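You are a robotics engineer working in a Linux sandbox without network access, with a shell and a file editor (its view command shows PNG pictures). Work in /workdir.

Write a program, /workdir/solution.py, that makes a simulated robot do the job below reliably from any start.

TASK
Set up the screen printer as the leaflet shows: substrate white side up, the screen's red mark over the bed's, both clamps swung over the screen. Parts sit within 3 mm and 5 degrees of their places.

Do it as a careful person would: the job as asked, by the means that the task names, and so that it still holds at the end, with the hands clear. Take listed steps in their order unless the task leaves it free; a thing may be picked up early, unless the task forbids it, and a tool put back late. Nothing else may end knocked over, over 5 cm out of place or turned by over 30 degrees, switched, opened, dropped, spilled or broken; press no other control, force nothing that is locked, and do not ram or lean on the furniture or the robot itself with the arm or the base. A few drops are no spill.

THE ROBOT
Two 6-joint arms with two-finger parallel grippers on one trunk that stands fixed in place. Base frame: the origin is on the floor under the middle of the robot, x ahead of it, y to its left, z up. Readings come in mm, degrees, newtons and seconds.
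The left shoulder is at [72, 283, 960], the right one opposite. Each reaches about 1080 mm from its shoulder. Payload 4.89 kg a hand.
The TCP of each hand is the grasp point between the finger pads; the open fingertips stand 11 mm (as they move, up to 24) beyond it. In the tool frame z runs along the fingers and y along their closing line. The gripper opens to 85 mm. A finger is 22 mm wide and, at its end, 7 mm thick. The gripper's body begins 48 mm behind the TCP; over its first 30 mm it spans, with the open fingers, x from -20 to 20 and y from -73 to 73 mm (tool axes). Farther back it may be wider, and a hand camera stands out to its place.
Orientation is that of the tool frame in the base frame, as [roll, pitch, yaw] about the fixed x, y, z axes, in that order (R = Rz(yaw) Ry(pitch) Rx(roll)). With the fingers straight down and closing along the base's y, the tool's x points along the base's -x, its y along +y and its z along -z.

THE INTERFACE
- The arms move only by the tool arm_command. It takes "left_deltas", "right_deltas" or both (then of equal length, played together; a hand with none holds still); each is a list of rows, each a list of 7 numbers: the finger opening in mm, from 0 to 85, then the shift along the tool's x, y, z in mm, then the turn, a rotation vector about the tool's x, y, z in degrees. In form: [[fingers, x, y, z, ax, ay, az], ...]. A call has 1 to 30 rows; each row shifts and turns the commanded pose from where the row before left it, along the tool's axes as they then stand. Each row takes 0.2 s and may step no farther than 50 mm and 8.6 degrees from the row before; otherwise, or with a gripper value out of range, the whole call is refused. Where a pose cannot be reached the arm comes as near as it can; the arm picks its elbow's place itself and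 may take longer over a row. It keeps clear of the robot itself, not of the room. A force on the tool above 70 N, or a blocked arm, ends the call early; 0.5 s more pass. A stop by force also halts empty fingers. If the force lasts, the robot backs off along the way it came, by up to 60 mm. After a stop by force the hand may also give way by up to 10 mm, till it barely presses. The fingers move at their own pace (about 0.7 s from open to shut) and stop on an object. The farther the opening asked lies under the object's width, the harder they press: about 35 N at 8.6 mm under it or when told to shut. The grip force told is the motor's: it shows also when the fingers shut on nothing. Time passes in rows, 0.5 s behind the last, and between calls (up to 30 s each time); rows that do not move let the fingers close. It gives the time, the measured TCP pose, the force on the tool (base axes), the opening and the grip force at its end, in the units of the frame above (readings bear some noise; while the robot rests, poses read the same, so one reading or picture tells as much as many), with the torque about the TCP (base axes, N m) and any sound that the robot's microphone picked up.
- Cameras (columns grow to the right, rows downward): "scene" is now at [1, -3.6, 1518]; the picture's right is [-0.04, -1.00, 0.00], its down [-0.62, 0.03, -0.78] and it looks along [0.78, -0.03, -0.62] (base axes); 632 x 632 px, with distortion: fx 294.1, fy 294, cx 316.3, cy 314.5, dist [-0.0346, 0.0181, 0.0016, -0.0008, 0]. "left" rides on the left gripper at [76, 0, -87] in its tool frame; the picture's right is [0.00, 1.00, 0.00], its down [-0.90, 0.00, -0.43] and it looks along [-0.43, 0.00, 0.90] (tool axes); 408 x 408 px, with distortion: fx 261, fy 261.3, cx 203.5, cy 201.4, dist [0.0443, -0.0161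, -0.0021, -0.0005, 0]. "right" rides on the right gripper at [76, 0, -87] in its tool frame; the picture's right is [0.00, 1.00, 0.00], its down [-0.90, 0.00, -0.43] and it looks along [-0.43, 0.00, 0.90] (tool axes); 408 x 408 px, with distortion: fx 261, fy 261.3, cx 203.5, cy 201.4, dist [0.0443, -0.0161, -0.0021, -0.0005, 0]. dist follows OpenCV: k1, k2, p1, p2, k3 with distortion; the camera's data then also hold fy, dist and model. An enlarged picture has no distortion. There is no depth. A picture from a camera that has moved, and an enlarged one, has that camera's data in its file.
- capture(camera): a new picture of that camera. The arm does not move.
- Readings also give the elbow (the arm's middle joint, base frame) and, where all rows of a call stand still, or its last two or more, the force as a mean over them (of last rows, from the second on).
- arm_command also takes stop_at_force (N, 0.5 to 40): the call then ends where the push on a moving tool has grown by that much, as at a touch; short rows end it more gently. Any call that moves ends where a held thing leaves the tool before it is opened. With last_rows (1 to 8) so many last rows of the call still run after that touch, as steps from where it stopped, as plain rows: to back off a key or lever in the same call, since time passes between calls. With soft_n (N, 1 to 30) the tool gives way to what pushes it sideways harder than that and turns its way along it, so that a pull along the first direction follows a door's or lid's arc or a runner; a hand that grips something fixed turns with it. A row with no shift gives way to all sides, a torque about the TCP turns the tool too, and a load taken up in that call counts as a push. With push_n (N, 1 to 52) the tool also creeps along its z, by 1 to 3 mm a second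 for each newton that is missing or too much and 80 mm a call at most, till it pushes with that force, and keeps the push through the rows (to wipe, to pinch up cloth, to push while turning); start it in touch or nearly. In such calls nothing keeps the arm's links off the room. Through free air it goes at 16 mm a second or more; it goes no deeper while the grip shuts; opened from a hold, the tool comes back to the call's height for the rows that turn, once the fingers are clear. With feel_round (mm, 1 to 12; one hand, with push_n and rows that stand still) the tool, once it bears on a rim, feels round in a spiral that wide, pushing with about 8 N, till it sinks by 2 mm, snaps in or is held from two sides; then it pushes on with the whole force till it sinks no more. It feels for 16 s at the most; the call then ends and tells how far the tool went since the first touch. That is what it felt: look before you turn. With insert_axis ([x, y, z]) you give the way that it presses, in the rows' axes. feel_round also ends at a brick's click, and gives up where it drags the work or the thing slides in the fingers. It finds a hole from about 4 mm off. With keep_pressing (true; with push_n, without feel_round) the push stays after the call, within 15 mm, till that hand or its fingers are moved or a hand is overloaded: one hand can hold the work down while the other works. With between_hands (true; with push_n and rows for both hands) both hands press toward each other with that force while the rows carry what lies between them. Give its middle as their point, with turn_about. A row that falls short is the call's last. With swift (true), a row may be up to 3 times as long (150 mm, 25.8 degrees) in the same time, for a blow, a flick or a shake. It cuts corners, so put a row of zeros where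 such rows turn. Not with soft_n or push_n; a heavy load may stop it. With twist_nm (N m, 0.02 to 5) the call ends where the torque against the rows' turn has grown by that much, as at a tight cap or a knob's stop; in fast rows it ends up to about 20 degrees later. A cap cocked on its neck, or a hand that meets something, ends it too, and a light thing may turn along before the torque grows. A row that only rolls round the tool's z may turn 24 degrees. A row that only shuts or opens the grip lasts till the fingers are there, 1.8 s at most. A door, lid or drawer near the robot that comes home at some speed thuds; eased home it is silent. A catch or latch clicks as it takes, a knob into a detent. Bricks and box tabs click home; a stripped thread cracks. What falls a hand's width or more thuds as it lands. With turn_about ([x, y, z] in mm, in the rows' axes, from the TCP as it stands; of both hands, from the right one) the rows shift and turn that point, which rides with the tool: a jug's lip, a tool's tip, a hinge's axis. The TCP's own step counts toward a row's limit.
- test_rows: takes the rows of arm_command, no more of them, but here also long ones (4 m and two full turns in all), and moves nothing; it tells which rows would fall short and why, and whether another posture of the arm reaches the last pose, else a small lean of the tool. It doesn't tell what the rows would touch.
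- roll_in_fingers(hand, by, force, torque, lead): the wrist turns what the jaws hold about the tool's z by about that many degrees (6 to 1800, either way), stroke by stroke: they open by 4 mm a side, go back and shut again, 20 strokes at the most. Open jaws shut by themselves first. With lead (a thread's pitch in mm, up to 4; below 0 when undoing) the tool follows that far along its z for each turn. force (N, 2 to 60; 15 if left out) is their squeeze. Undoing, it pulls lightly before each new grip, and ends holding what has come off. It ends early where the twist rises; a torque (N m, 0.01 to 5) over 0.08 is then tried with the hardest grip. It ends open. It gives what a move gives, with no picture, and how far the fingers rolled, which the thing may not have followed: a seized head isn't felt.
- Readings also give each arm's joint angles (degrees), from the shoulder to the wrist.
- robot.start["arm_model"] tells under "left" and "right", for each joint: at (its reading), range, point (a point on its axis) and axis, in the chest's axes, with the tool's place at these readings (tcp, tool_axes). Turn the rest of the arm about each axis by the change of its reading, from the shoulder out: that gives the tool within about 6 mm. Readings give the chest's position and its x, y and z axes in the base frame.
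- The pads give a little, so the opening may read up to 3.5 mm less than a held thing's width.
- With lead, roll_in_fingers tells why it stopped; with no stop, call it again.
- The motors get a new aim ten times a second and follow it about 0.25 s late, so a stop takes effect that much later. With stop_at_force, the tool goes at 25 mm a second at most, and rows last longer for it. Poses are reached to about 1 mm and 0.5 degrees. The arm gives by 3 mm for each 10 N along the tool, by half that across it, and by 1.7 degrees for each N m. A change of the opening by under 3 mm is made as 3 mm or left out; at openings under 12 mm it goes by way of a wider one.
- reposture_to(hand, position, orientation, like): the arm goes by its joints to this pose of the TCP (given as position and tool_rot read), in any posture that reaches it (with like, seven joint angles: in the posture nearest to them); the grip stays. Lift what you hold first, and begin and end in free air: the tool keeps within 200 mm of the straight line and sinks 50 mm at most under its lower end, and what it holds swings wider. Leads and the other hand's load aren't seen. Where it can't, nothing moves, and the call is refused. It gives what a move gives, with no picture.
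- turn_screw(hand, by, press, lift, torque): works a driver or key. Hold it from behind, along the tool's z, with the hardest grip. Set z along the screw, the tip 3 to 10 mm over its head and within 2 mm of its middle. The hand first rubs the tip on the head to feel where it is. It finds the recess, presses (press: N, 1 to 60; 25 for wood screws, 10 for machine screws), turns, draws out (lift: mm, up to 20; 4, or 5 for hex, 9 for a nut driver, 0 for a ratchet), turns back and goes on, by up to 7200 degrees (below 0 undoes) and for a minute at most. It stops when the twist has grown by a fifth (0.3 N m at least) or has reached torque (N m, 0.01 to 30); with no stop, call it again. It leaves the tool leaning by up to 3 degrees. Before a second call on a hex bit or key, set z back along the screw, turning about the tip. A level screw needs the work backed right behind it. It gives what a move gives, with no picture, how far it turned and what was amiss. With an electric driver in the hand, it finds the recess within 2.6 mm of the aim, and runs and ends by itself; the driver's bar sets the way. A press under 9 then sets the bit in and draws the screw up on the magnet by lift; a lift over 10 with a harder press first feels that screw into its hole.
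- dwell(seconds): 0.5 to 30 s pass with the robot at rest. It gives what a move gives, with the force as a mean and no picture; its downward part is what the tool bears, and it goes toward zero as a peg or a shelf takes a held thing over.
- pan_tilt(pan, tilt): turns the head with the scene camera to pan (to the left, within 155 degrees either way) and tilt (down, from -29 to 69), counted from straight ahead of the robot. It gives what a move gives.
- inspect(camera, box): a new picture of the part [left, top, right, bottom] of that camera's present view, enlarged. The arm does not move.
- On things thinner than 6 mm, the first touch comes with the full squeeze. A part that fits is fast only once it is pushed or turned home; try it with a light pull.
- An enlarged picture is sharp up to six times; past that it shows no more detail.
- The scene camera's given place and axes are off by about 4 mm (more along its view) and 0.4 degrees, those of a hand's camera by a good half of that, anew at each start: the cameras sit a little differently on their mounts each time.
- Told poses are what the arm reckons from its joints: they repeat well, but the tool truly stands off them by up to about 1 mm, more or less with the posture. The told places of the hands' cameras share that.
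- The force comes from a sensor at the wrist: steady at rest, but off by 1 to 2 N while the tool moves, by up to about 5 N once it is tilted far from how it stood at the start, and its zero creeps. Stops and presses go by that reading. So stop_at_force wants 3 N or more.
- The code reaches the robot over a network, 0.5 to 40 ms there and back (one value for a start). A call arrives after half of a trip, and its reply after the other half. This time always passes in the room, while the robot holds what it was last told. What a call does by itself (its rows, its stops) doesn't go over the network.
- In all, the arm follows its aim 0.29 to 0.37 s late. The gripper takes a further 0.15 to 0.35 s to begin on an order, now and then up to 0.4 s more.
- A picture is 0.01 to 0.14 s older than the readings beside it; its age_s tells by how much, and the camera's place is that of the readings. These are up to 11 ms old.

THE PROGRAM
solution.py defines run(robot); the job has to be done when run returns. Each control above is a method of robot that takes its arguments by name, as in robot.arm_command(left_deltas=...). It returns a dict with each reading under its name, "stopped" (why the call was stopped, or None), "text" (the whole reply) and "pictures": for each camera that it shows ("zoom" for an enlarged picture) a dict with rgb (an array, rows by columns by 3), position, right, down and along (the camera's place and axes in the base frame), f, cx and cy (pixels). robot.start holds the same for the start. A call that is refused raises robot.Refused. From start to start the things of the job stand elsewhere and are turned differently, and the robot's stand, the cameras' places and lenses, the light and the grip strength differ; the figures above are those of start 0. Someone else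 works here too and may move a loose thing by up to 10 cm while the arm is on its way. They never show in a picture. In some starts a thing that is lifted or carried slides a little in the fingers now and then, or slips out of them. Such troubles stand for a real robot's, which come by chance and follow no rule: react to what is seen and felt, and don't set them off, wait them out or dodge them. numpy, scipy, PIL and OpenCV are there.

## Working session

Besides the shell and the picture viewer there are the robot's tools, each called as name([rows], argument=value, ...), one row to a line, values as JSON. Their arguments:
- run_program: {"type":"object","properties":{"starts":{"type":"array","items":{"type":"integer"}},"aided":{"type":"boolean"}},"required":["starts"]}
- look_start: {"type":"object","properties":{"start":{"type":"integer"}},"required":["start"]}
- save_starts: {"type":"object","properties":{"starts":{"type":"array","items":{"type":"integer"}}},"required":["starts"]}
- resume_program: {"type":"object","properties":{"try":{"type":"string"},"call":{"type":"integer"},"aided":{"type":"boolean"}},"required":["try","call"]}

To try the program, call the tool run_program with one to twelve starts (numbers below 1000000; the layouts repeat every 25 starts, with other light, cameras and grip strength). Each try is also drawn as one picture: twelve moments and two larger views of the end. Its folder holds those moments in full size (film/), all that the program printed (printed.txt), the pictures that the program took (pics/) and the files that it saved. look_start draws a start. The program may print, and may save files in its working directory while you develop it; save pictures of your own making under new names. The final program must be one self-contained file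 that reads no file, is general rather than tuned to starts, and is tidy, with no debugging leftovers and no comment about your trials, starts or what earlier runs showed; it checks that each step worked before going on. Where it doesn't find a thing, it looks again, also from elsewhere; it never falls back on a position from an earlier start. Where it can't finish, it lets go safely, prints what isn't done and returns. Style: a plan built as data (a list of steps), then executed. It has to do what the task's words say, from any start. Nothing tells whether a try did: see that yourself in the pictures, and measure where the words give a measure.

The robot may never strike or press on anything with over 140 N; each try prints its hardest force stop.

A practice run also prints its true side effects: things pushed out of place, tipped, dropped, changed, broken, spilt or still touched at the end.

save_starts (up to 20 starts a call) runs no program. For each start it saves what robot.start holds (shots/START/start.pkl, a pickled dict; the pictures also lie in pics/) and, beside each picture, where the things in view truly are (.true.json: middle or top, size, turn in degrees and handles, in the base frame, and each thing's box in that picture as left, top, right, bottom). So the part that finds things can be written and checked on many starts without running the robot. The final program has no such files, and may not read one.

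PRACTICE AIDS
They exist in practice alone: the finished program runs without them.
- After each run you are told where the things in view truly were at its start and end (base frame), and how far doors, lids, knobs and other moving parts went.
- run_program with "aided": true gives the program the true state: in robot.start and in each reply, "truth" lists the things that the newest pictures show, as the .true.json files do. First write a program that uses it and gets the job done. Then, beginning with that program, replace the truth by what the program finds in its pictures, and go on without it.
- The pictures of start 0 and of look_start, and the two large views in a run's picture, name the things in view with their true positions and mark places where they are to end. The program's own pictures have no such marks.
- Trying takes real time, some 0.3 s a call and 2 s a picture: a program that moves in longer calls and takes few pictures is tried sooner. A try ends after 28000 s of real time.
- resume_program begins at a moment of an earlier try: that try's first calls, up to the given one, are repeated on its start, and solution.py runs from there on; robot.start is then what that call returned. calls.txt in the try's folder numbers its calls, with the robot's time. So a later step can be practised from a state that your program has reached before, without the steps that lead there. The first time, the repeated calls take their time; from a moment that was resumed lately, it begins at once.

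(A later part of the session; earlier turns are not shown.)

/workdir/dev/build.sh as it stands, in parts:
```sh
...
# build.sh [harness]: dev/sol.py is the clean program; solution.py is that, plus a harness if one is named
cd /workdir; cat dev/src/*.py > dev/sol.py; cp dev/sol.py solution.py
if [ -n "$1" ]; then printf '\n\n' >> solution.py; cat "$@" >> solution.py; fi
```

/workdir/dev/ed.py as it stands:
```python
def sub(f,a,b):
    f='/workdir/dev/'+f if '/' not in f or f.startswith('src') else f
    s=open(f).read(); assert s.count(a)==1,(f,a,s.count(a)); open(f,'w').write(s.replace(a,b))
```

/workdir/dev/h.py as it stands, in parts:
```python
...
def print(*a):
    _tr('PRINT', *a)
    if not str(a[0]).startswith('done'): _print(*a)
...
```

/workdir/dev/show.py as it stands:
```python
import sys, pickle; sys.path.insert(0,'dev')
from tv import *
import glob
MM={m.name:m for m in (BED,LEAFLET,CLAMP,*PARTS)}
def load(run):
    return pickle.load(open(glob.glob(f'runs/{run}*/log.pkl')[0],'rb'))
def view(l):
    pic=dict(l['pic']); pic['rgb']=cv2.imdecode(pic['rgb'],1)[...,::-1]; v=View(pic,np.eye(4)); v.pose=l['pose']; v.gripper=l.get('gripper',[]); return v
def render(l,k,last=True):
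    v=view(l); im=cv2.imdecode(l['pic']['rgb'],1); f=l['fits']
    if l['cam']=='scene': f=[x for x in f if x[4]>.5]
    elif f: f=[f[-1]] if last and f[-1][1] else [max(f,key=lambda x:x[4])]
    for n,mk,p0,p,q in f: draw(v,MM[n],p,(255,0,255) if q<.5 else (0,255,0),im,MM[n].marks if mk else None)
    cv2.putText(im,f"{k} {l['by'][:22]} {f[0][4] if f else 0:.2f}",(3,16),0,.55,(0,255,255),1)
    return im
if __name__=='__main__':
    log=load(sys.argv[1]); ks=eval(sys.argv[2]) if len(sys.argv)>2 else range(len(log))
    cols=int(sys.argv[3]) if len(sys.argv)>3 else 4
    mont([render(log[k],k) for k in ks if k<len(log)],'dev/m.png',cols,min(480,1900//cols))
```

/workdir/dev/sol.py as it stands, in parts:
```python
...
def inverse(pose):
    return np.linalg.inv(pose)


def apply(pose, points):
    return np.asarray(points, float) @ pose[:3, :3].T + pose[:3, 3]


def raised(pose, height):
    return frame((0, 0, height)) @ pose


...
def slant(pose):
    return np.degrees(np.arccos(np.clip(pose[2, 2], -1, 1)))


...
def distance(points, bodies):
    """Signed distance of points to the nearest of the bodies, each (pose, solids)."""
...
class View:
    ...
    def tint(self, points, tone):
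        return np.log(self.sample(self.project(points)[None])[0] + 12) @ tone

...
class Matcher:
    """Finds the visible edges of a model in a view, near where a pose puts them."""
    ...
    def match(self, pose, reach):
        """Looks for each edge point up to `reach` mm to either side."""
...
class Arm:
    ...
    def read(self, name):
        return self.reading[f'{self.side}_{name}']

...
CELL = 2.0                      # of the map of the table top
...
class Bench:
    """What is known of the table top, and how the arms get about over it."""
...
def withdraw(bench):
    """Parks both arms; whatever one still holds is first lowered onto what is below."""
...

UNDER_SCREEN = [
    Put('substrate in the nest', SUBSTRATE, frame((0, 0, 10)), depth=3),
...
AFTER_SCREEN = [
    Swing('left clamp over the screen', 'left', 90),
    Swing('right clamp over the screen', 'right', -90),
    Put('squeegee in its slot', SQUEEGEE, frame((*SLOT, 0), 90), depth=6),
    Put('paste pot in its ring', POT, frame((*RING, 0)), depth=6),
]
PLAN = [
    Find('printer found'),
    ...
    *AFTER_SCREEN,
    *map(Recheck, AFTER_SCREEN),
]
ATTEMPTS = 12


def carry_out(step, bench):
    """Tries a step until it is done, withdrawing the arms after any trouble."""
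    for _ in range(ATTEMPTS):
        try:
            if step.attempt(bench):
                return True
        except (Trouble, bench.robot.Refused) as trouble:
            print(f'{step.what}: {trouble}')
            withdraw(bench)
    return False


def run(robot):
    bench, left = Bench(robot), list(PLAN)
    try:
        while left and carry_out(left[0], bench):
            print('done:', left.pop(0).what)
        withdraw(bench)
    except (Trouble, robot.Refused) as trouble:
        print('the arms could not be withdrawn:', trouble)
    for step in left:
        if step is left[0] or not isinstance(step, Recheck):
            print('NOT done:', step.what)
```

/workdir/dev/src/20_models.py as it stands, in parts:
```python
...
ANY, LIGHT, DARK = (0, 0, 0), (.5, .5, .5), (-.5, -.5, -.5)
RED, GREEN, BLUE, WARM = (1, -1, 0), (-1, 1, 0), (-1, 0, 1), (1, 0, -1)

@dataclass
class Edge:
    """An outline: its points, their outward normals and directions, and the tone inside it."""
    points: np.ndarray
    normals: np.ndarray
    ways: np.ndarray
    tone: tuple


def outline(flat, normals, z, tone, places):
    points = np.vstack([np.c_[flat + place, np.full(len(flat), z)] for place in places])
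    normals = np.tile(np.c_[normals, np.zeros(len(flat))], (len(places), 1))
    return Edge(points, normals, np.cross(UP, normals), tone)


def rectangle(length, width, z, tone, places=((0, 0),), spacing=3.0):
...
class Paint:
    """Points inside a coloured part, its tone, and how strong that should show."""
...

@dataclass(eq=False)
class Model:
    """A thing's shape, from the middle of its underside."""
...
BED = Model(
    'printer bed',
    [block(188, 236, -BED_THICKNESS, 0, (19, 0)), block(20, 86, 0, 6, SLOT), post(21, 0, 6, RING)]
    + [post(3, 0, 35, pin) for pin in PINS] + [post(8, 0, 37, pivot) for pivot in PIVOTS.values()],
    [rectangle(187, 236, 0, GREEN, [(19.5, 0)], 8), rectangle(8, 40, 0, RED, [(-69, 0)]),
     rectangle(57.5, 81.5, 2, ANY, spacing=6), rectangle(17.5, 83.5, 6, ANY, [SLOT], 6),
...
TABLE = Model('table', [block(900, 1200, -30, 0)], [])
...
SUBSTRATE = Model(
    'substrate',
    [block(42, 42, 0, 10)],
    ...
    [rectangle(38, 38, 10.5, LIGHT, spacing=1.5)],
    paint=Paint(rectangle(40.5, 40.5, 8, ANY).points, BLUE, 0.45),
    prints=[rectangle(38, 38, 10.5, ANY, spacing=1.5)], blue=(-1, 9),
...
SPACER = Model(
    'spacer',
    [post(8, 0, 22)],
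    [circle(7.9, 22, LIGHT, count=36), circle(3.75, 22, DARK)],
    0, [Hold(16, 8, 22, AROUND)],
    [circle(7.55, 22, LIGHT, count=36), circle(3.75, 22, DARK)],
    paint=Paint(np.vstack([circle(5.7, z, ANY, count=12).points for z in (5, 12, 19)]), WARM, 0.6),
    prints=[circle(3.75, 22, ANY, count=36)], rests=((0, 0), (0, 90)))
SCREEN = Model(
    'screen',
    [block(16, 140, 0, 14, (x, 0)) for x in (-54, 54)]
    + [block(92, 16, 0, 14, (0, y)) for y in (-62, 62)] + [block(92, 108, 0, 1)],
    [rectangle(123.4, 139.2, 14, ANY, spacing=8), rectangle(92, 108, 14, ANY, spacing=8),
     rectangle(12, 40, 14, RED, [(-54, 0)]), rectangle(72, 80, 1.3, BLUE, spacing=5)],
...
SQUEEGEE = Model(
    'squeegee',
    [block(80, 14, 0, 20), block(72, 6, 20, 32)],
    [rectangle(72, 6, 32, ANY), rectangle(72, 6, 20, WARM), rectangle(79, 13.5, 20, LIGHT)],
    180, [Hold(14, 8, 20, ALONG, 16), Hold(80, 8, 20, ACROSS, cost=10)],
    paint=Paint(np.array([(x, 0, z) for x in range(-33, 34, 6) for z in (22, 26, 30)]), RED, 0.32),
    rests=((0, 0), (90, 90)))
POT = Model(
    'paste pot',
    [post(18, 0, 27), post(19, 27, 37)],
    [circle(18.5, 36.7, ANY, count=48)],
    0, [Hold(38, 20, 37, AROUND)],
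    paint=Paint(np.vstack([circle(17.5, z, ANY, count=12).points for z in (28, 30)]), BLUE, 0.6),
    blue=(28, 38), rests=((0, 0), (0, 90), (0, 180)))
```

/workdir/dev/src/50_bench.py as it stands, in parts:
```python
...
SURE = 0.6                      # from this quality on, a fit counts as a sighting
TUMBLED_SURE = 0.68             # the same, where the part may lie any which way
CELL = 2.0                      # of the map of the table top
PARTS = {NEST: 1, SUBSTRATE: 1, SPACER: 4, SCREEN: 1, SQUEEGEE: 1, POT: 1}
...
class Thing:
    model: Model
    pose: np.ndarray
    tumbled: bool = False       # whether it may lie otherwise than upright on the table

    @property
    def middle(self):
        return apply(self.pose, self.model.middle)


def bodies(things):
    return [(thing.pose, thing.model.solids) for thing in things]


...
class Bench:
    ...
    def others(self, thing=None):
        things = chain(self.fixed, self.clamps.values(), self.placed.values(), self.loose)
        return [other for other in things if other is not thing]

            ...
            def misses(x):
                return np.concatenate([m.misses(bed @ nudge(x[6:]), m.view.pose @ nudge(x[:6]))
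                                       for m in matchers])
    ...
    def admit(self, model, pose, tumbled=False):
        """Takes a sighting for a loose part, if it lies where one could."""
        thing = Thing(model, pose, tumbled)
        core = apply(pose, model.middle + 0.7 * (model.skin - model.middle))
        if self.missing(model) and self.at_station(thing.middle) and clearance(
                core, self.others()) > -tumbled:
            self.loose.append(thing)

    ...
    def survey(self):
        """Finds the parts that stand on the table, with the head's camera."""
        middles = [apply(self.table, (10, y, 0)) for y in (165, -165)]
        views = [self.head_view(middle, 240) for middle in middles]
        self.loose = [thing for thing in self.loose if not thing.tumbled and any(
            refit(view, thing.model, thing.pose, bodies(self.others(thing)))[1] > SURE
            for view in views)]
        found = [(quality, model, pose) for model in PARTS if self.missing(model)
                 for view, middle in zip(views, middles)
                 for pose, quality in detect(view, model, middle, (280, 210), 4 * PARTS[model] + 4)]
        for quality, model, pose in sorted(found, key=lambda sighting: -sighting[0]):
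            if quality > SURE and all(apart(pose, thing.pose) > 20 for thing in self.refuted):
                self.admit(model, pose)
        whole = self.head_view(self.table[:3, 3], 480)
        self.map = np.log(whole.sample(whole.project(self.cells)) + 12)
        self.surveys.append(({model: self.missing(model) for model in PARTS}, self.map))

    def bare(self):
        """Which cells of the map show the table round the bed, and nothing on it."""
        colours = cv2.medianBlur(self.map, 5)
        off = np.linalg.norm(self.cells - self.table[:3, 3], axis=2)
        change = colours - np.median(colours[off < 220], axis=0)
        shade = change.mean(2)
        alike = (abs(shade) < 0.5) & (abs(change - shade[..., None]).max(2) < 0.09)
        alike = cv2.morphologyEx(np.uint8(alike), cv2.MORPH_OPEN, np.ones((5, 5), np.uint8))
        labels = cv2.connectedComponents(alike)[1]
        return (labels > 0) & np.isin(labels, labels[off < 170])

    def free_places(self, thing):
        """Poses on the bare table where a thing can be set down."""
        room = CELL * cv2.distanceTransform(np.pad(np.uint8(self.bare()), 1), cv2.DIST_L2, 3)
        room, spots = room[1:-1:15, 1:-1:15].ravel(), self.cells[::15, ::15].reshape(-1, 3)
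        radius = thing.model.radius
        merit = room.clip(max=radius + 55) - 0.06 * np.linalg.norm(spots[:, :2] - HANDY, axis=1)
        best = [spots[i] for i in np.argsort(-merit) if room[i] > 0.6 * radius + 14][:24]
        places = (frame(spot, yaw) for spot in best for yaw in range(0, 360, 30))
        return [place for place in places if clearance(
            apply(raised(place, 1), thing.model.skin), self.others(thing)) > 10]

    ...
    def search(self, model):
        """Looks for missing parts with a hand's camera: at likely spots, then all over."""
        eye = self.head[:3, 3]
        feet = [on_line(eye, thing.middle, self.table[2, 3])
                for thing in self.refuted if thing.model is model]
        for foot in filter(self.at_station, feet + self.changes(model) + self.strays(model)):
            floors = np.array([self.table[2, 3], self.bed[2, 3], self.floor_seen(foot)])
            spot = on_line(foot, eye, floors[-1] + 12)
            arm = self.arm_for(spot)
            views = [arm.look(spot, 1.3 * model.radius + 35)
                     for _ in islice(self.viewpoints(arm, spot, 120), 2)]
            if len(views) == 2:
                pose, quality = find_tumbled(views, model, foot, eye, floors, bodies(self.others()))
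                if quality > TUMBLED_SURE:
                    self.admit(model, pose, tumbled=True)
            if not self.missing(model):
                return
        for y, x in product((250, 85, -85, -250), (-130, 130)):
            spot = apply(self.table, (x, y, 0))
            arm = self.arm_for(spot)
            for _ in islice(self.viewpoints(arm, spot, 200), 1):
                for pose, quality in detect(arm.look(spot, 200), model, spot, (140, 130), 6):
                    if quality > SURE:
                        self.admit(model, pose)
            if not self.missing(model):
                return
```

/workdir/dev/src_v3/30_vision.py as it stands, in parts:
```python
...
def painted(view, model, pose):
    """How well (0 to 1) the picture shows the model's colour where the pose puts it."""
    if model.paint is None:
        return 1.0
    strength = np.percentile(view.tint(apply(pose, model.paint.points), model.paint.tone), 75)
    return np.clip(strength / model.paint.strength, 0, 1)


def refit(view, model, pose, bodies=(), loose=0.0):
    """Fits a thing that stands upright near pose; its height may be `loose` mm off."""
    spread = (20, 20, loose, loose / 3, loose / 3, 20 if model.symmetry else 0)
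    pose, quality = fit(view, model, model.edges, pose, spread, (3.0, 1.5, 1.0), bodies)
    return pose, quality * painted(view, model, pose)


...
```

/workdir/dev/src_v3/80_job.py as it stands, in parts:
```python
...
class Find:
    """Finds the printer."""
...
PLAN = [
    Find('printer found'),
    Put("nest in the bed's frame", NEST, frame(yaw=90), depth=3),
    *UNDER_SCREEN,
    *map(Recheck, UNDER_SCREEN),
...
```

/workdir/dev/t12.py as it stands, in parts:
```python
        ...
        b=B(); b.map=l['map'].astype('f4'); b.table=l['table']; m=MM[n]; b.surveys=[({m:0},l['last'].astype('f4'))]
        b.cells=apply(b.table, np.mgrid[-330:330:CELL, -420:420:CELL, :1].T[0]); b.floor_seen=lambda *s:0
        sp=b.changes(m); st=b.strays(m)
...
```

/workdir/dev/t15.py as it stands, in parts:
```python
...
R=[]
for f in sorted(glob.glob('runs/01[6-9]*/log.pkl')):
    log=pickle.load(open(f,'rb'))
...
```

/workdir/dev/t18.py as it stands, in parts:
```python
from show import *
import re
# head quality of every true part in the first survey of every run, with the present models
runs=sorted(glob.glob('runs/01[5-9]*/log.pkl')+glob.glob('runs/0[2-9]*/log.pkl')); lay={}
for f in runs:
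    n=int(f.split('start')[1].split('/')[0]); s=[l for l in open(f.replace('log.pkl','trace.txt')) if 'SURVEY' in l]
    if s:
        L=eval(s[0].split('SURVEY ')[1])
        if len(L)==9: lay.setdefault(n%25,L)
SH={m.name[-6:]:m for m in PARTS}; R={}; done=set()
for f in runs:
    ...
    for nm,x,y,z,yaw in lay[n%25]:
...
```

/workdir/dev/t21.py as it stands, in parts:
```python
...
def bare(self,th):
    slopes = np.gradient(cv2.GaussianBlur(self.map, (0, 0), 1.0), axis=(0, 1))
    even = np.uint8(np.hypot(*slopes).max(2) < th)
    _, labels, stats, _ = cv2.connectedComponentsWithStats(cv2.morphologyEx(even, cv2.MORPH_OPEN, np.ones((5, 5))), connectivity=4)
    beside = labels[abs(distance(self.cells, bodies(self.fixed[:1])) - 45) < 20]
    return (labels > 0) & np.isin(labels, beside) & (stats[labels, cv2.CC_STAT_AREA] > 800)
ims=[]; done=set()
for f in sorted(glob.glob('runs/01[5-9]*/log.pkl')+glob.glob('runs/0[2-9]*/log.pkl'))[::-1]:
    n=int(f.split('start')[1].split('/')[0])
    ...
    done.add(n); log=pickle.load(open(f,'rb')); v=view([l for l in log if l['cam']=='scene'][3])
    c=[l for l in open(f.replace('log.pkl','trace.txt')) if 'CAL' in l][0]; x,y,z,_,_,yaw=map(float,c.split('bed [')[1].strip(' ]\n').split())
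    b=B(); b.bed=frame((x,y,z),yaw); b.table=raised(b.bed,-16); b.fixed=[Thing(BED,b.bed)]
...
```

View /workdir/dev/m.png

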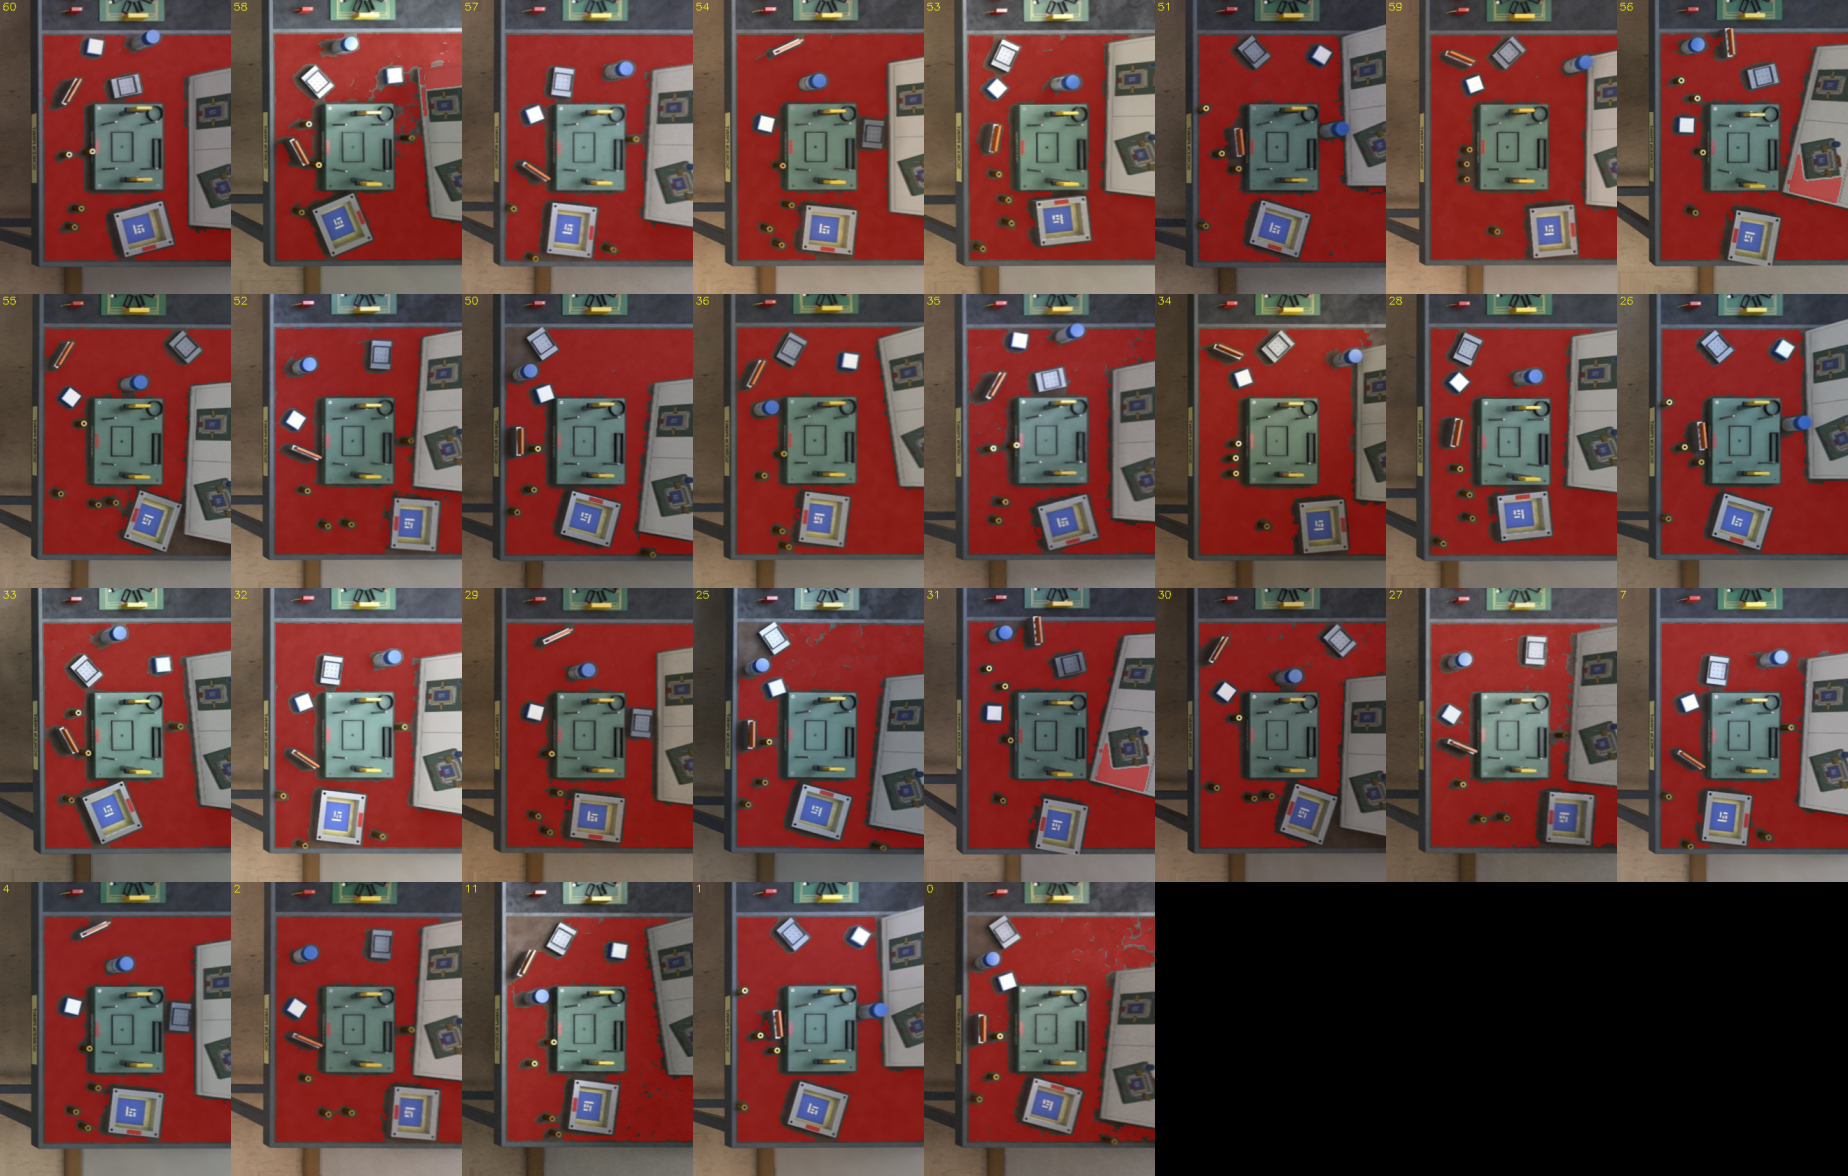

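```bash
cd /workdir && sed -e '/^    m=bare/,$d' dev/t21.py > dev/t22.py && cat >> dev/t22.py <<'EOF'
    X,Y=np.mgrid[-330:330:CELL, -420:420:CELL].transpose(0,2,1); out=(X<-212)|(abs(Y)>342)
    ims.append([(int((bare(b,t)&out).sum()),cv2.connectedComponents(np.uint8(~bare(b,t)))[0]) for t in (.03,.035,.04,.045,.05,.06)])
A=np.array(ims); print('leaks',(A[...,0]>50).sum(0),'patches',A[...,1].max(0),np.median(A[...,1],0))
EOF
python3 dev/t22.py
cat > dev/t23.py <<'EOF'
from show import *
# colour probes: true sightings against all other fits
O={'substrate':{'old':(rectangle(40.5,40.5,8,ANY).points,75),'old85':(rectangle(40.5,40.5,8,ANY).points,85),'z6':(rectangle(41,41,6,ANY).points,85),'z5':(rectangle(41.5,41.5,5,ANY).points,85),'z7':(rectangle(41,41,7,ANY).points,85)},
 'squeegee':{'old':(SQUEEGEE.paint.points,75),'old85':(SQUEEGEE.paint.points,85),'ring':(rectangle(71,4,26,ANY,spacing=10).points,85),'ring2':(rectangle(71,3,27,ANY,spacing=10).points,85)},
 'spacer':{'old':(SPACER.paint.points,75),'old85':(SPACER.paint.points,85)},'paste pot':{'old':(POT.paint.points,75),'old85':(POT.paint.points,85)}}
R={}
def note(n,v,p,state,tag):
    for o,(pts,pc) in O[n].items(): R.setdefault((n,state,o),[]).append((float(np.percentile(v.tint(apply(p,pts),MM[n].paint.tone),pc)),tag))
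for f in sorted(glob.glob('runs/01[6-9]*/log.pkl')+glob.glob('runs/0[2-9]*/log.pkl')):
    log=pickle.load(open(f,'rb')); tr=open(f.replace('log.pkl','trace.txt')).read().split('\n')
    for line in tr:
        if '  pic ' in line: k=int(line.split('pic ')[1].split()[0])
        if '  sight ' in line and log[k]['fits']:
            F=log[k]['fits']; n,_,_,p,q2=F[-1]
            if n in O and (line.endswith('True') or q2>.4): note(n,view(log[k]),p,'hand '+line.split()[-1],(f[5:16],k))
    for k in [k for k,l in enumerate(log) if l['cam']=='scene'][1:3]:
        v=view(log[k]); bed=[x[3] for x in log[0]['fits'] if x[0]=='printer bed'][-1]
        for n,_,_,p,q in log[k]['fits']:
            x,y,_=apply(inverse(bed),p[:3,3])
            if n in O and q>.5 and -250<x<330 and abs(y)<350:
                ok=-205<x<200 and abs(y)<335 and distance(p[:3,3],[(bed,BED.solids[:1])])>5 and q>.6; note(n,v,p,'head '+str(ok),(f[5:16],k))
np.set_printoptions(precision=2)
for key in sorted(R):
    a=np.sort([r[0] for r in R[key]]); print(key,len(a),a[:9] if 'True' in key[1] else a[::-1][:9], np.median(a).round(2))
EOF
python3 dev/t23.py
```

```text
leaks [0 0 0 0 0 0] patches [83 52 32 17 16 13] [26. 13.  9.  9.  9.  9.]
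('paste pot', 'hand False', 'old') 10 [0.18 0.18 0.18 0.17 0.16 0.15 0.13 0.13 0.08] 0.16
('paste pot', 'hand False', 'old85') 10 [0.18 0.18 0.18 0.18 0.17 0.17 0.13 0.13 0.1 ] 0.17
('paste pot', 'hand True', 'old') 120 [0.7  0.71 0.72 0.73 0.77 0.78 0.79 0.8  0.81] 0.95
('paste pot', 'hand True', 'old85') 120 [0.77 0.79 0.8  0.8  0.82 0.83 0.83 0.85 0.85] 0.98
('paste pot', 'head False', 'old') 98 [1.09 1.08 1.08 1.07 1.06 1.05 0.99 0.97 0.82] 0.41
('paste pot', 'head False', 'old85') 98 [1.12 1.12 1.1  1.1  1.09 1.09 1.01 0.99 0.9 ] 0.51
('paste pot', 'head True', 'old') 46 [0.14 0.15 0.15 0.15 0.24 0.24 0.24 0.28 0.39] 0.96
('paste pot', 'head True', 'old85') 46 [0.15 0.15 0.16 0.16 0.24 0.25 0.38 0.39 0.43] 1.0
('spacer', 'hand False', 'old') 4 [0.62 0.55 0.54 0.44] 0.54
('spacer', 'hand False', 'old85') 4 [0.76 0.69 0.62 0.48] 0.66
('spacer', 'hand True', 'old') 543 [0.42 0.44 0.46 0.51 0.52 0.54 0.54 0.55 0.57] 0.97
('spacer', 'hand True', 'old85') 543 [0.49 0.53 0.57 0.6  0.62 0.62 0.62 0.64 0.65] 1.01
('spacer', 'head False', 'old') 202 [1.46 1.32 1.27 1.23 1.23 1.23 1.01 0.54 0.53] 0.04
('spacer', 'head False', 'old85') 202 [1.52 1.35 1.28 1.27 1.26 1.25 1.04 0.55 0.54] 0.17
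('spacer', 'head True', 'old') 166 [-0.15 -0.15 -0.12 -0.12 -0.12 -0.1  -0.1  -0.09 -0.05] 1.18
('spacer', 'head True', 'old85') 166 [-0.14 -0.14 -0.09 -0.09 -0.09 -0.09 -0.08 -0.07 -0.05] 1.22
('squeegee', 'hand False', 'old') 6 [ 0.01 -0.04 -0.04 -0.19 -0.23 -0.23] -0.12
('squeegee', 'hand False', 'old85') 6 [ 0.02 -0.02 -0.03 -0.19 -0.22 -0.23] -0.11
('squeegee', 'hand False', 'ring') 6 [ 0.02 -0.01 -0.01 -0.14 -0.17 -0.18] -0.07
('squeegee', 'hand False', 'ring2') 6 [-0.02 -0.09 -0.09 -0.17 -0.18 -0.19] -0.13
('squeegee', 'hand True', 'old') 112 [0.31 0.45 0.48 0.49 0.49 0.5  0.53 0.53 0.53] 0.61
('squeegee', 'hand True', 'old85') 112 [0.31 0.46 0.49 0.5  0.5  0.53 0.53 0.54 0.54] 0.61
('squeegee', 'hand True', 'ring') 112 [0.48 0.52 0.52 0.53 0.54 0.54 0.54 0.54 0.54] 0.62
('squeegee', 'hand True', 'ring2') 112 [0.49 0.51 0.52 0.52 0.53 0.54 0.54 0.55 0.55] 0.62
('squeegee', 'head False', 'old') 70 [0.62 0.45 0.44 0.43 0.39 0.36 0.36 0.34 0.33] 0.08
('squeegee', 'head False', 'old85') 70 [0.63 0.59 0.59 0.58 0.56 0.38 0.38 0.37 0.36] 0.08
('squeegee', 'head False', 'ring') 70 [0.64 0.58 0.57 0.55 0.53 0.49 0.48 0.44 0.42] 0.08
('squeegee', 'head False', 'ring2') 70 [0.65 0.52 0.51 0.51 0.46 0.37 0.36 0.36 0.31] 0.08
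('squeegee', 'head True', 'old') 76 [0.07 0.07 0.08 0.2  0.2  0.21 0.25 0.25 0.26] 0.58
('squeegee', 'head True', 'old85') 76 [0.07 0.07 0.09 0.21 0.26 0.27 0.27 0.27 0.28] 0.59
('squeegee', 'head True', 'ring') 76 [0.06 0.08 0.08 0.2  0.21 0.37 0.43 0.43 0.43] 0.6
('squeegee', 'head True', 'ring2') 76 [0.06 0.07 0.09 0.19 0.2  0.26 0.27 0.27 0.28] 0.61
('substrate', 'hand False', 'old') 49 [0.98 0.63 0.2  0.2  0.19 0.19 0.19 0.19 0.19] 0.07
('substrate', 'hand False', 'old85') 49 [1.02 0.82 0.22 0.22 0.22 0.22 0.22 0.21 0.21] 0.07
('substrate', 'hand False', 'z5') 49 [1.07 0.85 0.23 0.23 0.23 0.22 0.22 0.22 0.22] 0.07
('substrate', 'hand False', 'z6') 49 [1.1  0.79 0.22 0.21 0.21 0.21 0.21 0.2  0.2 ] 0.07
('substrate', 'hand False', 'z7') 49 [1.09 0.82 0.24 0.24 0.24 0.24 0.24 0.23 0.21] 0.07
('substrate', 'hand True', 'old') 144 [0.17 0.18 0.18 0.18 0.19 0.75 0.76 0.77 0.78] 0.91
('substrate', 'hand True', 'old85') 144 [0.19 0.19 0.19 0.22 0.22 0.79 0.8  0.81 0.83] 0.95
('substrate', 'hand True', 'z5') 144 [0.19 0.19 0.19 0.21 0.23 0.78 0.78 0.78 0.79] 0.99
('substrate', 'hand True', 'z6') 144 [0.16 0.19 0.2  0.2  0.2  0.8  0.82 0.83 0.84] 1.01
('substrate', 'hand True', 'z7') 144 [0.2  0.21 0.23 0.23 0.24 0.87 0.87 0.89 0.89] 1.05
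('substrate', 'head False', 'old') 57 [0.68 0.64 0.61 0.53 0.5  0.49 0.49 0.46 0.45] 0.13
('substrate', 'head False', 'old85') 57 [1.02 1.02 0.64 0.62 0.55 0.53 0.52 0.5  0.49] 0.16
('substrate', 'head False', 'z5') 57 [1.07 1.02 0.81 0.6  0.57 0.56 0.55 0.53 0.53] 0.2
('substrate', 'head False', 'z6') 57 [1.15 1.09 0.84 0.69 0.57 0.55 0.54 0.52 0.51] 0.15
('substrate', 'head False', 'z7') 57 [1.21 1.14 0.84 0.7  0.57 0.55 0.54 0.52 0.51] 0.19
('substrate', 'head True', 'old') 34 [0.12 0.19 0.24 0.24 0.3  0.36 0.48 0.53 0.61] 0.68
('substrate', 'head True', 'old85') 34 [0.13 0.21 0.24 0.24 0.42 0.49 0.54 0.69 0.7 ] 0.82
('substrate', 'head True', 'z5') 34 [0.12 0.14 0.15 0.18 0.62 0.68 0.72 0.78 0.81] 0.91
('substrate', 'head True', 'z6') 34 [0.15 0.15 0.15 0.25 0.65 0.68 0.71 0.79 0.82] 0.92
('substrate', 'head True', 'z7') 34 [0.16 0.17 0.19 0.3  0.65 0.68 0.69 0.84 0.84] 0.97
```

```bash
cd /workdir/dev && python3 - <<'EOF'
from ed import sub
s=open('src/50_bench.py').read()
a=s.index("        colours = cv2.medianBlur(self.map, 5)"); b=s.index("    def free_places")
s=s[:a]+'''        slopes = np.gradient(cv2.GaussianBlur(self.map, (0, 0), 1.0), axis=(0, 1))
        even = np.uint8(np.hypot(*slopes).max(2) < 0.05)
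        _, labels = cv2.connectedComponents(cv2.morphologyEx(even, cv2.MORPH_OPEN, np.ones((5, 5))))
        beside = labels[abs(distance(self.cells, [(self.bed, BED.solids)]) - 45) < 20]
        return (labels > 0) & np.isin(labels, beside) & (np.bincount(labels.flat)[labels] > 800)

'''+s[b:]
open('src/50_bench.py','w').write(s)
sub('src/50_bench.py', """        self.loose = [thing for thing in self.loose if not thing.tumbled and any(
            refit(view, thing.model, thing.pose, bodies(self.others(thing)))[1] > SURE
            for view in views)]
""", """        known = {thing: max(refit(view, thing.model, thing.pose, bodies(self.others(thing)))[1]
                            for view in views) for thing in self.loose if not thing.tumbled}
        self.loose = [thing for thing, quality in known.items() if quality > SURE]
""")
sub('src/50_bench.py', """                self.admit(model, pose)
        whole = """, """                self.admit(model, pose)
        for thing, quality in known.items():
            if FAINT < quality <= SURE:
                self.admit(thing.model, thing.pose)
        whole = """)
sub('src/50_bench.py', """TUMBLED_SURE = 0.68 """, """FAINT = 0.35                    # the same, for a part that was seen there before
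TUMBLED_SURE = 0.68 """)
sub('src/50_bench.py', """                if quality > TUMBLED_SURE:
                    self.admit(model, pose, tumbled=True)
""", """                upright = slant(pose) < 1 and refit(views[0], model, pose)[1] > SURE
                if quality > TUMBLED_SURE:
                    self.admit(model, pose, tumbled=not upright)
""")
sub('src/50_bench.py', "# whether it may lie otherwise than upright on the table", "# whether it may lie otherwise than upright")
sub('src/30_vision.py', "model.paint.tone), 75)", "model.paint.tone), 85)")
sub('src/20_models.py', "Paint(rectangle(40.5, 40.5, 8, ANY).points, BLUE, 0.45)", "Paint(rectangle(41, 41, 7, ANY).points, BLUE, 0.6)")
sub('src/20_models.py', "Paint(np.array([(x, 0, z) for x in range(-33, 34, 6) for z in (22, 26, 30)]), RED, 0.32)", "Paint(rectangle(71, 4, 26, ANY, spacing=10).points, RED, 0.36)")
sub('src/20_models.py', "for z in (28, 30)]), BLUE, 0.6)", "for z in (28, 30)]), BLUE, 0.7)")
sub('src/20_models.py', "for z in (5, 12, 19)]), WARM, 0.6)", "for z in (5, 12, 19)]), WARM, 0.65)")
sub('src/80_job.py', '''@dataclass(eq=False)
class Put:''', '''@dataclass
class LookOver:
    """Looks for all parts, so that the arms keep clear of those that are needed later."""
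    what: str

    def attempt(self, bench):
        bench.survey()
        for model in filter(bench.missing, PARTS):
            bench.search(model)
        return True


@dataclass(eq=False)
class Put:''')
sub('src/80_job.py', """    Find('printer found'),
""", """    Find('printer found'),
    LookOver('parts looked over'),
""")
sub('t12.py', "b.floor_seen=lambda *s:0", "b.floor_seen=lambda *s:0; b.bed=raised(b.table,16)")
EOF
./build.sh dev/h.py dev/drop.py; cd ..; python3 dev/t18.py; python3 dev/t12.py '020*'
```

```text
29 starts
spacer median 0.98 [(0.77, 1.0, 0), (0.77, 1.0, 53), (0.78, 1.0, 57), (0.78, 1.0, 57), (0.82, 1.0, 27), (0.82, 1.0, 50), (0.82, 1.0, 57)]
te pot median 1.0 [(0.94, 1.0, 1), (0.94, 1.0, 59), (0.98, 1.0, 51), (1.0, 1.0, 0), (1.0, 1.0, 2), (1.0, 1.0, 4), (1.0, 1.0, 7)]
ueegee median 0.96 [(0.82, 1.0, 51), (0.83, 1.0, 54), (0.85, 1.0, 56), (0.86, 1.0, 35), (0.87, 1.0, 4), (0.87, 1.0, 29), (0.9, 1.0, 11)]
screen median 0.9 [(0.67, 1.0, 51), (0.7, 1.0, 57), (0.74, 1.0, 36), (0.76, 1.0, 34), (0.8, 1.0, 7), (0.83, 1.0, 33), (0.84, 1.0, 31)]
m nest median 0.92 [(0.8, 1.0, 54), (0.81, 1.0, 36), (0.82, 1.0, 4), (0.82, 1.0, 31), (0.83, 1.0, 52), (0.85, 1.0, 50), (0.86, 1.0, 56)]
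strate median 0.89 [(0.66, 1.0, 58), (0.7, 1.0, 36), (0.73, 1.0, 32), (0.76, 1.0, 52), (0.79, 1.0, 7), (0.79, 1.0, 34), (0.79, 1.0, 57)]
41
```

View /workdir/dev/m.png

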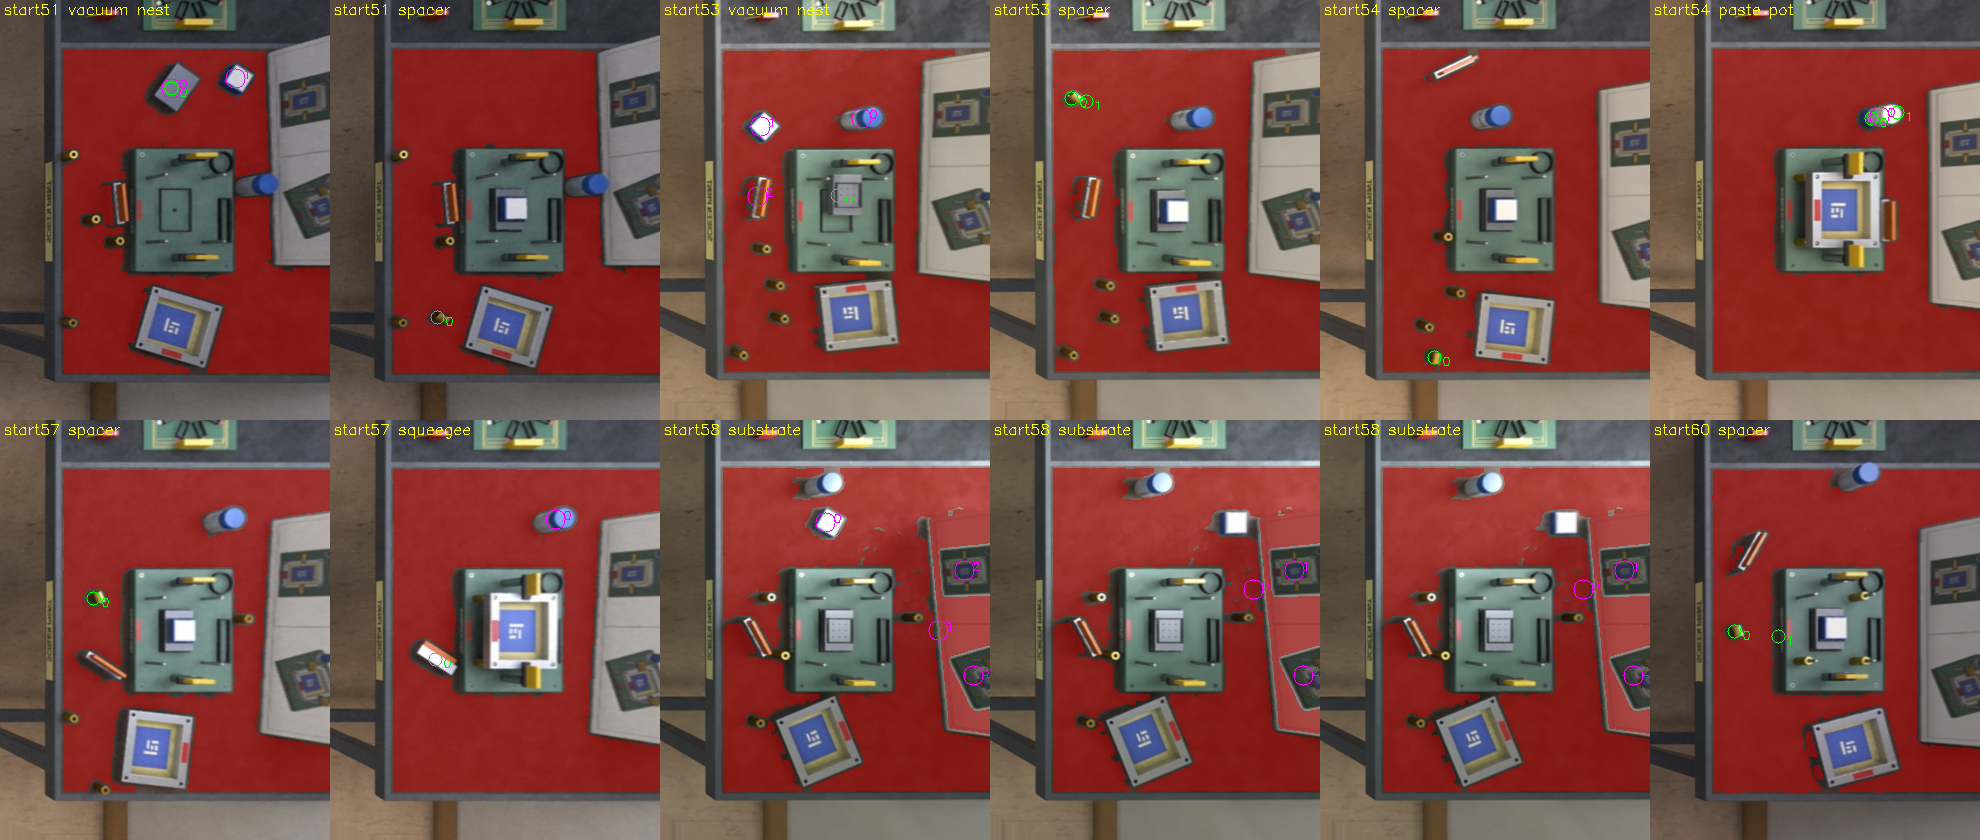

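```bash
cd /workdir/dev && python3 - <<'EOF'
from ed import sub
sub('src/50_bench.py', """        radius = thing.model.radius
        merit =""", """        standing = [other for other in self.others(thing) if other.model is not TABLE]
        room, radius = np.minimum(room, distance(spots, bodies(standing))), thing.model.radius
        merit =""")
EOF
./build.sh dev/h.py dev/drop.py; cd ..; cat > dev/t24.py <<'EOF'
from show import *
for run in ('020_start51','020_start57','018_start36','018_start34','020_start60'):
    log=load(run); c=[(f[4],k,f[3]) for k,l in list(enumerate(log))[:12] if l['cam']=='scene' for f in l['fits'] if f[0]=='screen']
    q,k,p=max(c,key=lambda t:t[0]); v=view(log[k]); print(run,round(q,2),'loose',refit(v,SCREEN,p,loose=3)[1].round(2))
    for e in SCREEN.edges:
        m=Matcher(v,SCREEN,[e],p); m.match(p,1.5); ms=m.misses(p); N=m.normals[m.found]
        print('   ',len(m.points),m.found.sum(),'q %.2f'%m.quality(p),[ '%.2f'%np.median(ms[N@d>.5]) if (N@d>.5).any() else '-' for d in np.array([(1,0,0),(-1,0,0),(0,1,0),(0,-1,0)])])
EOF
python3 dev/t24.py
```

```text
020_start51 0.7 loose 0.99
    64 64 q 0.27 ['-0.99', '-0.42', '-0.71', '-0.84']
    48 48 q 0.75 ['-0.85', '-0.28', '0.14', '0.14']
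    40 40 q 0.97 ['0.14', '-0.14', '-0.42', '0.14']
    60 60 q 0.88 ['-0.57', '-0.28', '-0.14', '-0.28']
020_start57 0.72 loose 0.81
    64 64 q 0.48 ['-0.69', '-0.28', '-0.70', '-0.70']
    48 48 q 0.90 ['-0.14', '0.14', '-0.43', '0.28']
    40 40 q 0.68 ['0.28', '-1.56', '0.14', '0.00']
    60 60 q 0.72 ['1.40', '0.14', '-0.00', '-0.35']
018_start36 0.8 loose 0.88
    64 64 q 0.48 ['-0.43', '-0.70', '-0.84', '-0.71']
    48 48 q 0.90 ['0.29', '-0.14', '0.00', '-0.28']
    40 40 q 0.82 ['0.00', '-1.54', '0.00', '0.28']
    42 42 q 1.00 ['-0.14', '-', '-0.29', '-0.14']
018_start34 0.77 loose 0.89
    64 64 q 0.59 ['-0.43', '-0.44', '-0.87', '-0.59']
    48 48 q 0.88 ['-0.00', '0.15', '-0.44', '0.15']
    40 40 q 0.68 ['0.29', '-1.48', '0.00', '-0.15']
    42 42 q 1.00 ['-', '0.00', '-0.00', '-0.44']
020_start60 0.85 loose 0.96
    64 64 q 0.70 ['-1.01', '-0.44', '-0.44', '-0.57']
    48 48 q 0.73 ['-1.01', '0.15', '0.00', '0.43']
    40 40 q 0.72 ['-0.00', '-2.04', '-0.29', '-0.00']
    60 60 q 1.00 ['-0.29', '-0.29', '0.00', '-0.14']
```

```bash
cd /workdir/dev && python3 - <<'EOF'
from ed import sub
sub('src/20_models.py', "[rectangle(123.4, 139.2, 14, ANY, spacing=8), rectangle(92, 108, 14, ANY, spacing=8),", "[rectangle(124, 140, 14, ANY, spacing=8), rectangle(92, 108, 14, ANY, spacing=8),")
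EOF
./build.sh dev/h.py dev/drop.py; cd ..; python3 dev/t18.py | grep screen; grep -h -B1 "sight screen True" runs/020*/trace.txt | grep -o "q [0-9.]*" | sort | uniq -c | head -5; dev/tr.sh 020_start53 | grep -B6 -A3 "met something" | head -40;  dev/tr.sh 020_start60 | grep -B6 -A5 "no clear way"
```

```text
screen median 0.95 [(0.79, 1.0, 51), (0.79, 1.0, 59), (0.82, 1.0, 11), (0.83, 1.0, 57), (0.84, 1.0, 7), (0.84, 1.0, 27), (0.9, 1.0, 33)]
      1 q 0.89
      1 q 0.95
      2 q 0.96
      3 q 0.97
      3 q 0.98
[530s 129c] DROPPED at [909 115 850 0 -22 -14]
[530s 129c] spacer on pin 1: (test drop)
[547s 130c] CHANGES spacer [[859 131 739]
[554s 134c] TUMBLED spacer q 0.84 [837 130 762] up [ 1. 0 0.04] pics [69, 70]
[554s 135c] TAKE spacer left w 22 36 cost 68 TUMBLED from [835 123 784 2.33 -28 66] to [ 790 -157 768 0 -28 -30 ]
[561s 135c] climb q 0.92
[565s 135c] spacer on pin 1: the hand met something on its way
[583s 137c] CHANGES spacer [[857 133 739]
[591s 141c] TUMBLED spacer q 0.84 [837 130 763] up [1. 0 0.] pics [77, 78]
[591s 142c] TAKE spacer right w 22 36 cost 69 TUMBLED from [835 124 784 0 -28 68] to [729 135 768 0 -28 30 ]
[605s 142c] climb q 0.82
[610s 143c] climb q 0.91
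[611s 143c] spacer on pin 1: the hand met something on its way
[630s 144c] CHANGES spacer [[857 133 739]
[638s 152c] TUMBLED spacer q 0.84 [837 130 763] up [ 1. 0 0.] pics [86, 87]
[638s 153c] TAKE spacer left w 22 36 cost 70 TUMBLED from [ 835 124 784 0 28 -111] to [740 142 768 0 28 30 ]
[718s 165c] done: spacer on pin 3, checked again
[718s 166c] done: spacer on pin 4, checked again
[723s 166c] TAKE screen right w 16 30 cost 12 from [877 81 769 0 -38 -15 ] to [ 888 -108 806 0.16 -38 89]
[746s 168c] DROPPED at [878 44 865 -0.3 -37 4.35]
[746s 168c] screen on the pins: (test drop)
[753s 172c] TAKE screen right w 16 30 cost 15 from [876 71 769 0 38 168] to [ 888 -108 806 -0.16 38 -90]
[794s 174c] screen on the pins: there is no clear way for the arm
[804s 179c] TAKE screen right w 16 30 cost 15 from [865 74 769 0 -33 -11 ] to [ 888 -119 806 0.16 -33 89]
[836s 181c] held [ 0.12 -0.14 0.38 0.04 0.31 -0.19]
[847s 182c] done: screen on the pins
[847s 182c] TAKE swing clamp right w 8 22 cost 5.7 from [823 -8.4 828 0.02 -14 -0.02] to [835 -20 828 0.11 -15 89]
[875s 183c] done: left clamp over the screen
```

```bash
cd /workdir/dev && python3 - <<'EOF'
from ed import sub
s=open('src/80_job.py').read()
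s=s[:s.index("def carry_out(step, bench):")]+'''def carry_out(step, bench):
    """Tries a step until it is done, letting go and withdrawing after any trouble."""
    troubled = False
    for _ in range(ATTEMPTS):
        try:
            if troubled:
                withdraw(bench)
                troubled = False
            if step.attempt(bench):
                return True
        except (Trouble, bench.robot.Refused) as trouble:
            print(f'{step.what}: {trouble}')
            troubled = True
    return False


def run(robot):
    bench, left = Bench(robot), list(PLAN)
    while left and carry_out(left[0], bench):
        print('done:', left.pop(0).what)
    if left and carry_out(HANDS_CLEAR, bench):
        left.remove(HANDS_CLEAR)
    for step in left:
        if step is left[0] or not isinstance(step, Recheck):
            print('NOT done:', step.what)
'''
open('src/80_job.py','w').write(s)
sub('src/80_job.py', '''UNDER_SCREEN = [''', '''@dataclass
class Withdraw:
    """Lets go and takes both hands away from the work."""
    what: str

    def attempt(self, bench):
        withdraw(bench)
        return all(arm.parked for arm in bench.arms)


UNDER_SCREEN = [''')
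sub('src/80_job.py', '''PLAN = [''', '''HANDS_CLEAR = Withdraw('hands clear')
PLAN = [''')
sub('src/80_job.py', '''    *map(Recheck, AFTER_SCREEN),
''', '''    *map(Recheck, AFTER_SCREEN),
    HANDS_CLEAR,
''')
import glob
for i,f in enumerate(sorted(glob.glob('src/*.py'))):
    t=open(f).read().strip('\n'); open(f,'w').write(('\n\n' if i else '')+t+'\n')
EOF
./build.sh dev/h.py dev/drop.py; awk 'length>100{print FILENAME":"FNR": "$0}' src/*.py; python3 - <<'EOF'
import ast,re,collections
s=open('/workdir/dev/sol.py').read(); t=ast.parse(s)
names=[n.name for n in ast.walk(t) if isinstance(n,(ast.FunctionDef,ast.ClassDef))]+[n.id for n in ast.walk(t) if isinstance(n,ast.Name) and isinstance(n.ctx,ast.Store)]+[n.attr for n in ast.walk(t) if isinstance(n,ast.Attribute) and isinstance(n.ctx,ast.Store)]+[a.name for n in ast.walk(t) if isinstance(n,(ast.Import,ast.ImportFrom)) for a in n.names]
print([n for n in set(names) if len(re.findall(r'\b'+n+r'\b',s))<2])
for fn in ast.walk(t):
    if isinstance(fn,ast.FunctionDef):
        st={n.id for n in ast.walk(fn) if isinstance(n,ast.Name) and isinstance(n.ctx,ast.Store)}|{a.arg for a in fn.args.args}; ld={n.id for n in ast.walk(fn) if isinstance(n,ast.Name) and isinstance(n.ctx,ast.Load)}
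        u=st-ld-{'_','self'}
        if u: print(fn.name,u)
print(len(s.split('\n')))
EOF
```

```text
src/30_vision.py:140:         peak[:, 1:-1] = (strength[:, 1:-1] >= strength[:, :-2]) & (strength[:, 1:-1] > strength[:, 2:])
src/35_tumbled.py:31:             if min(distance(row[0] + np.array([row[2] - row[3] / 4, row[3] - row[2] / 4]), outside)) > 0.4]
src/35_tumbled.py:64:             cv2.distanceTransform(np.uint8(~edges | (abs(wrap(runs - way, 180)) > 16)), cv2.DIST_L2, 3)
['numpy', 'run', '__post_init__']
propose {'score'}
1662
```

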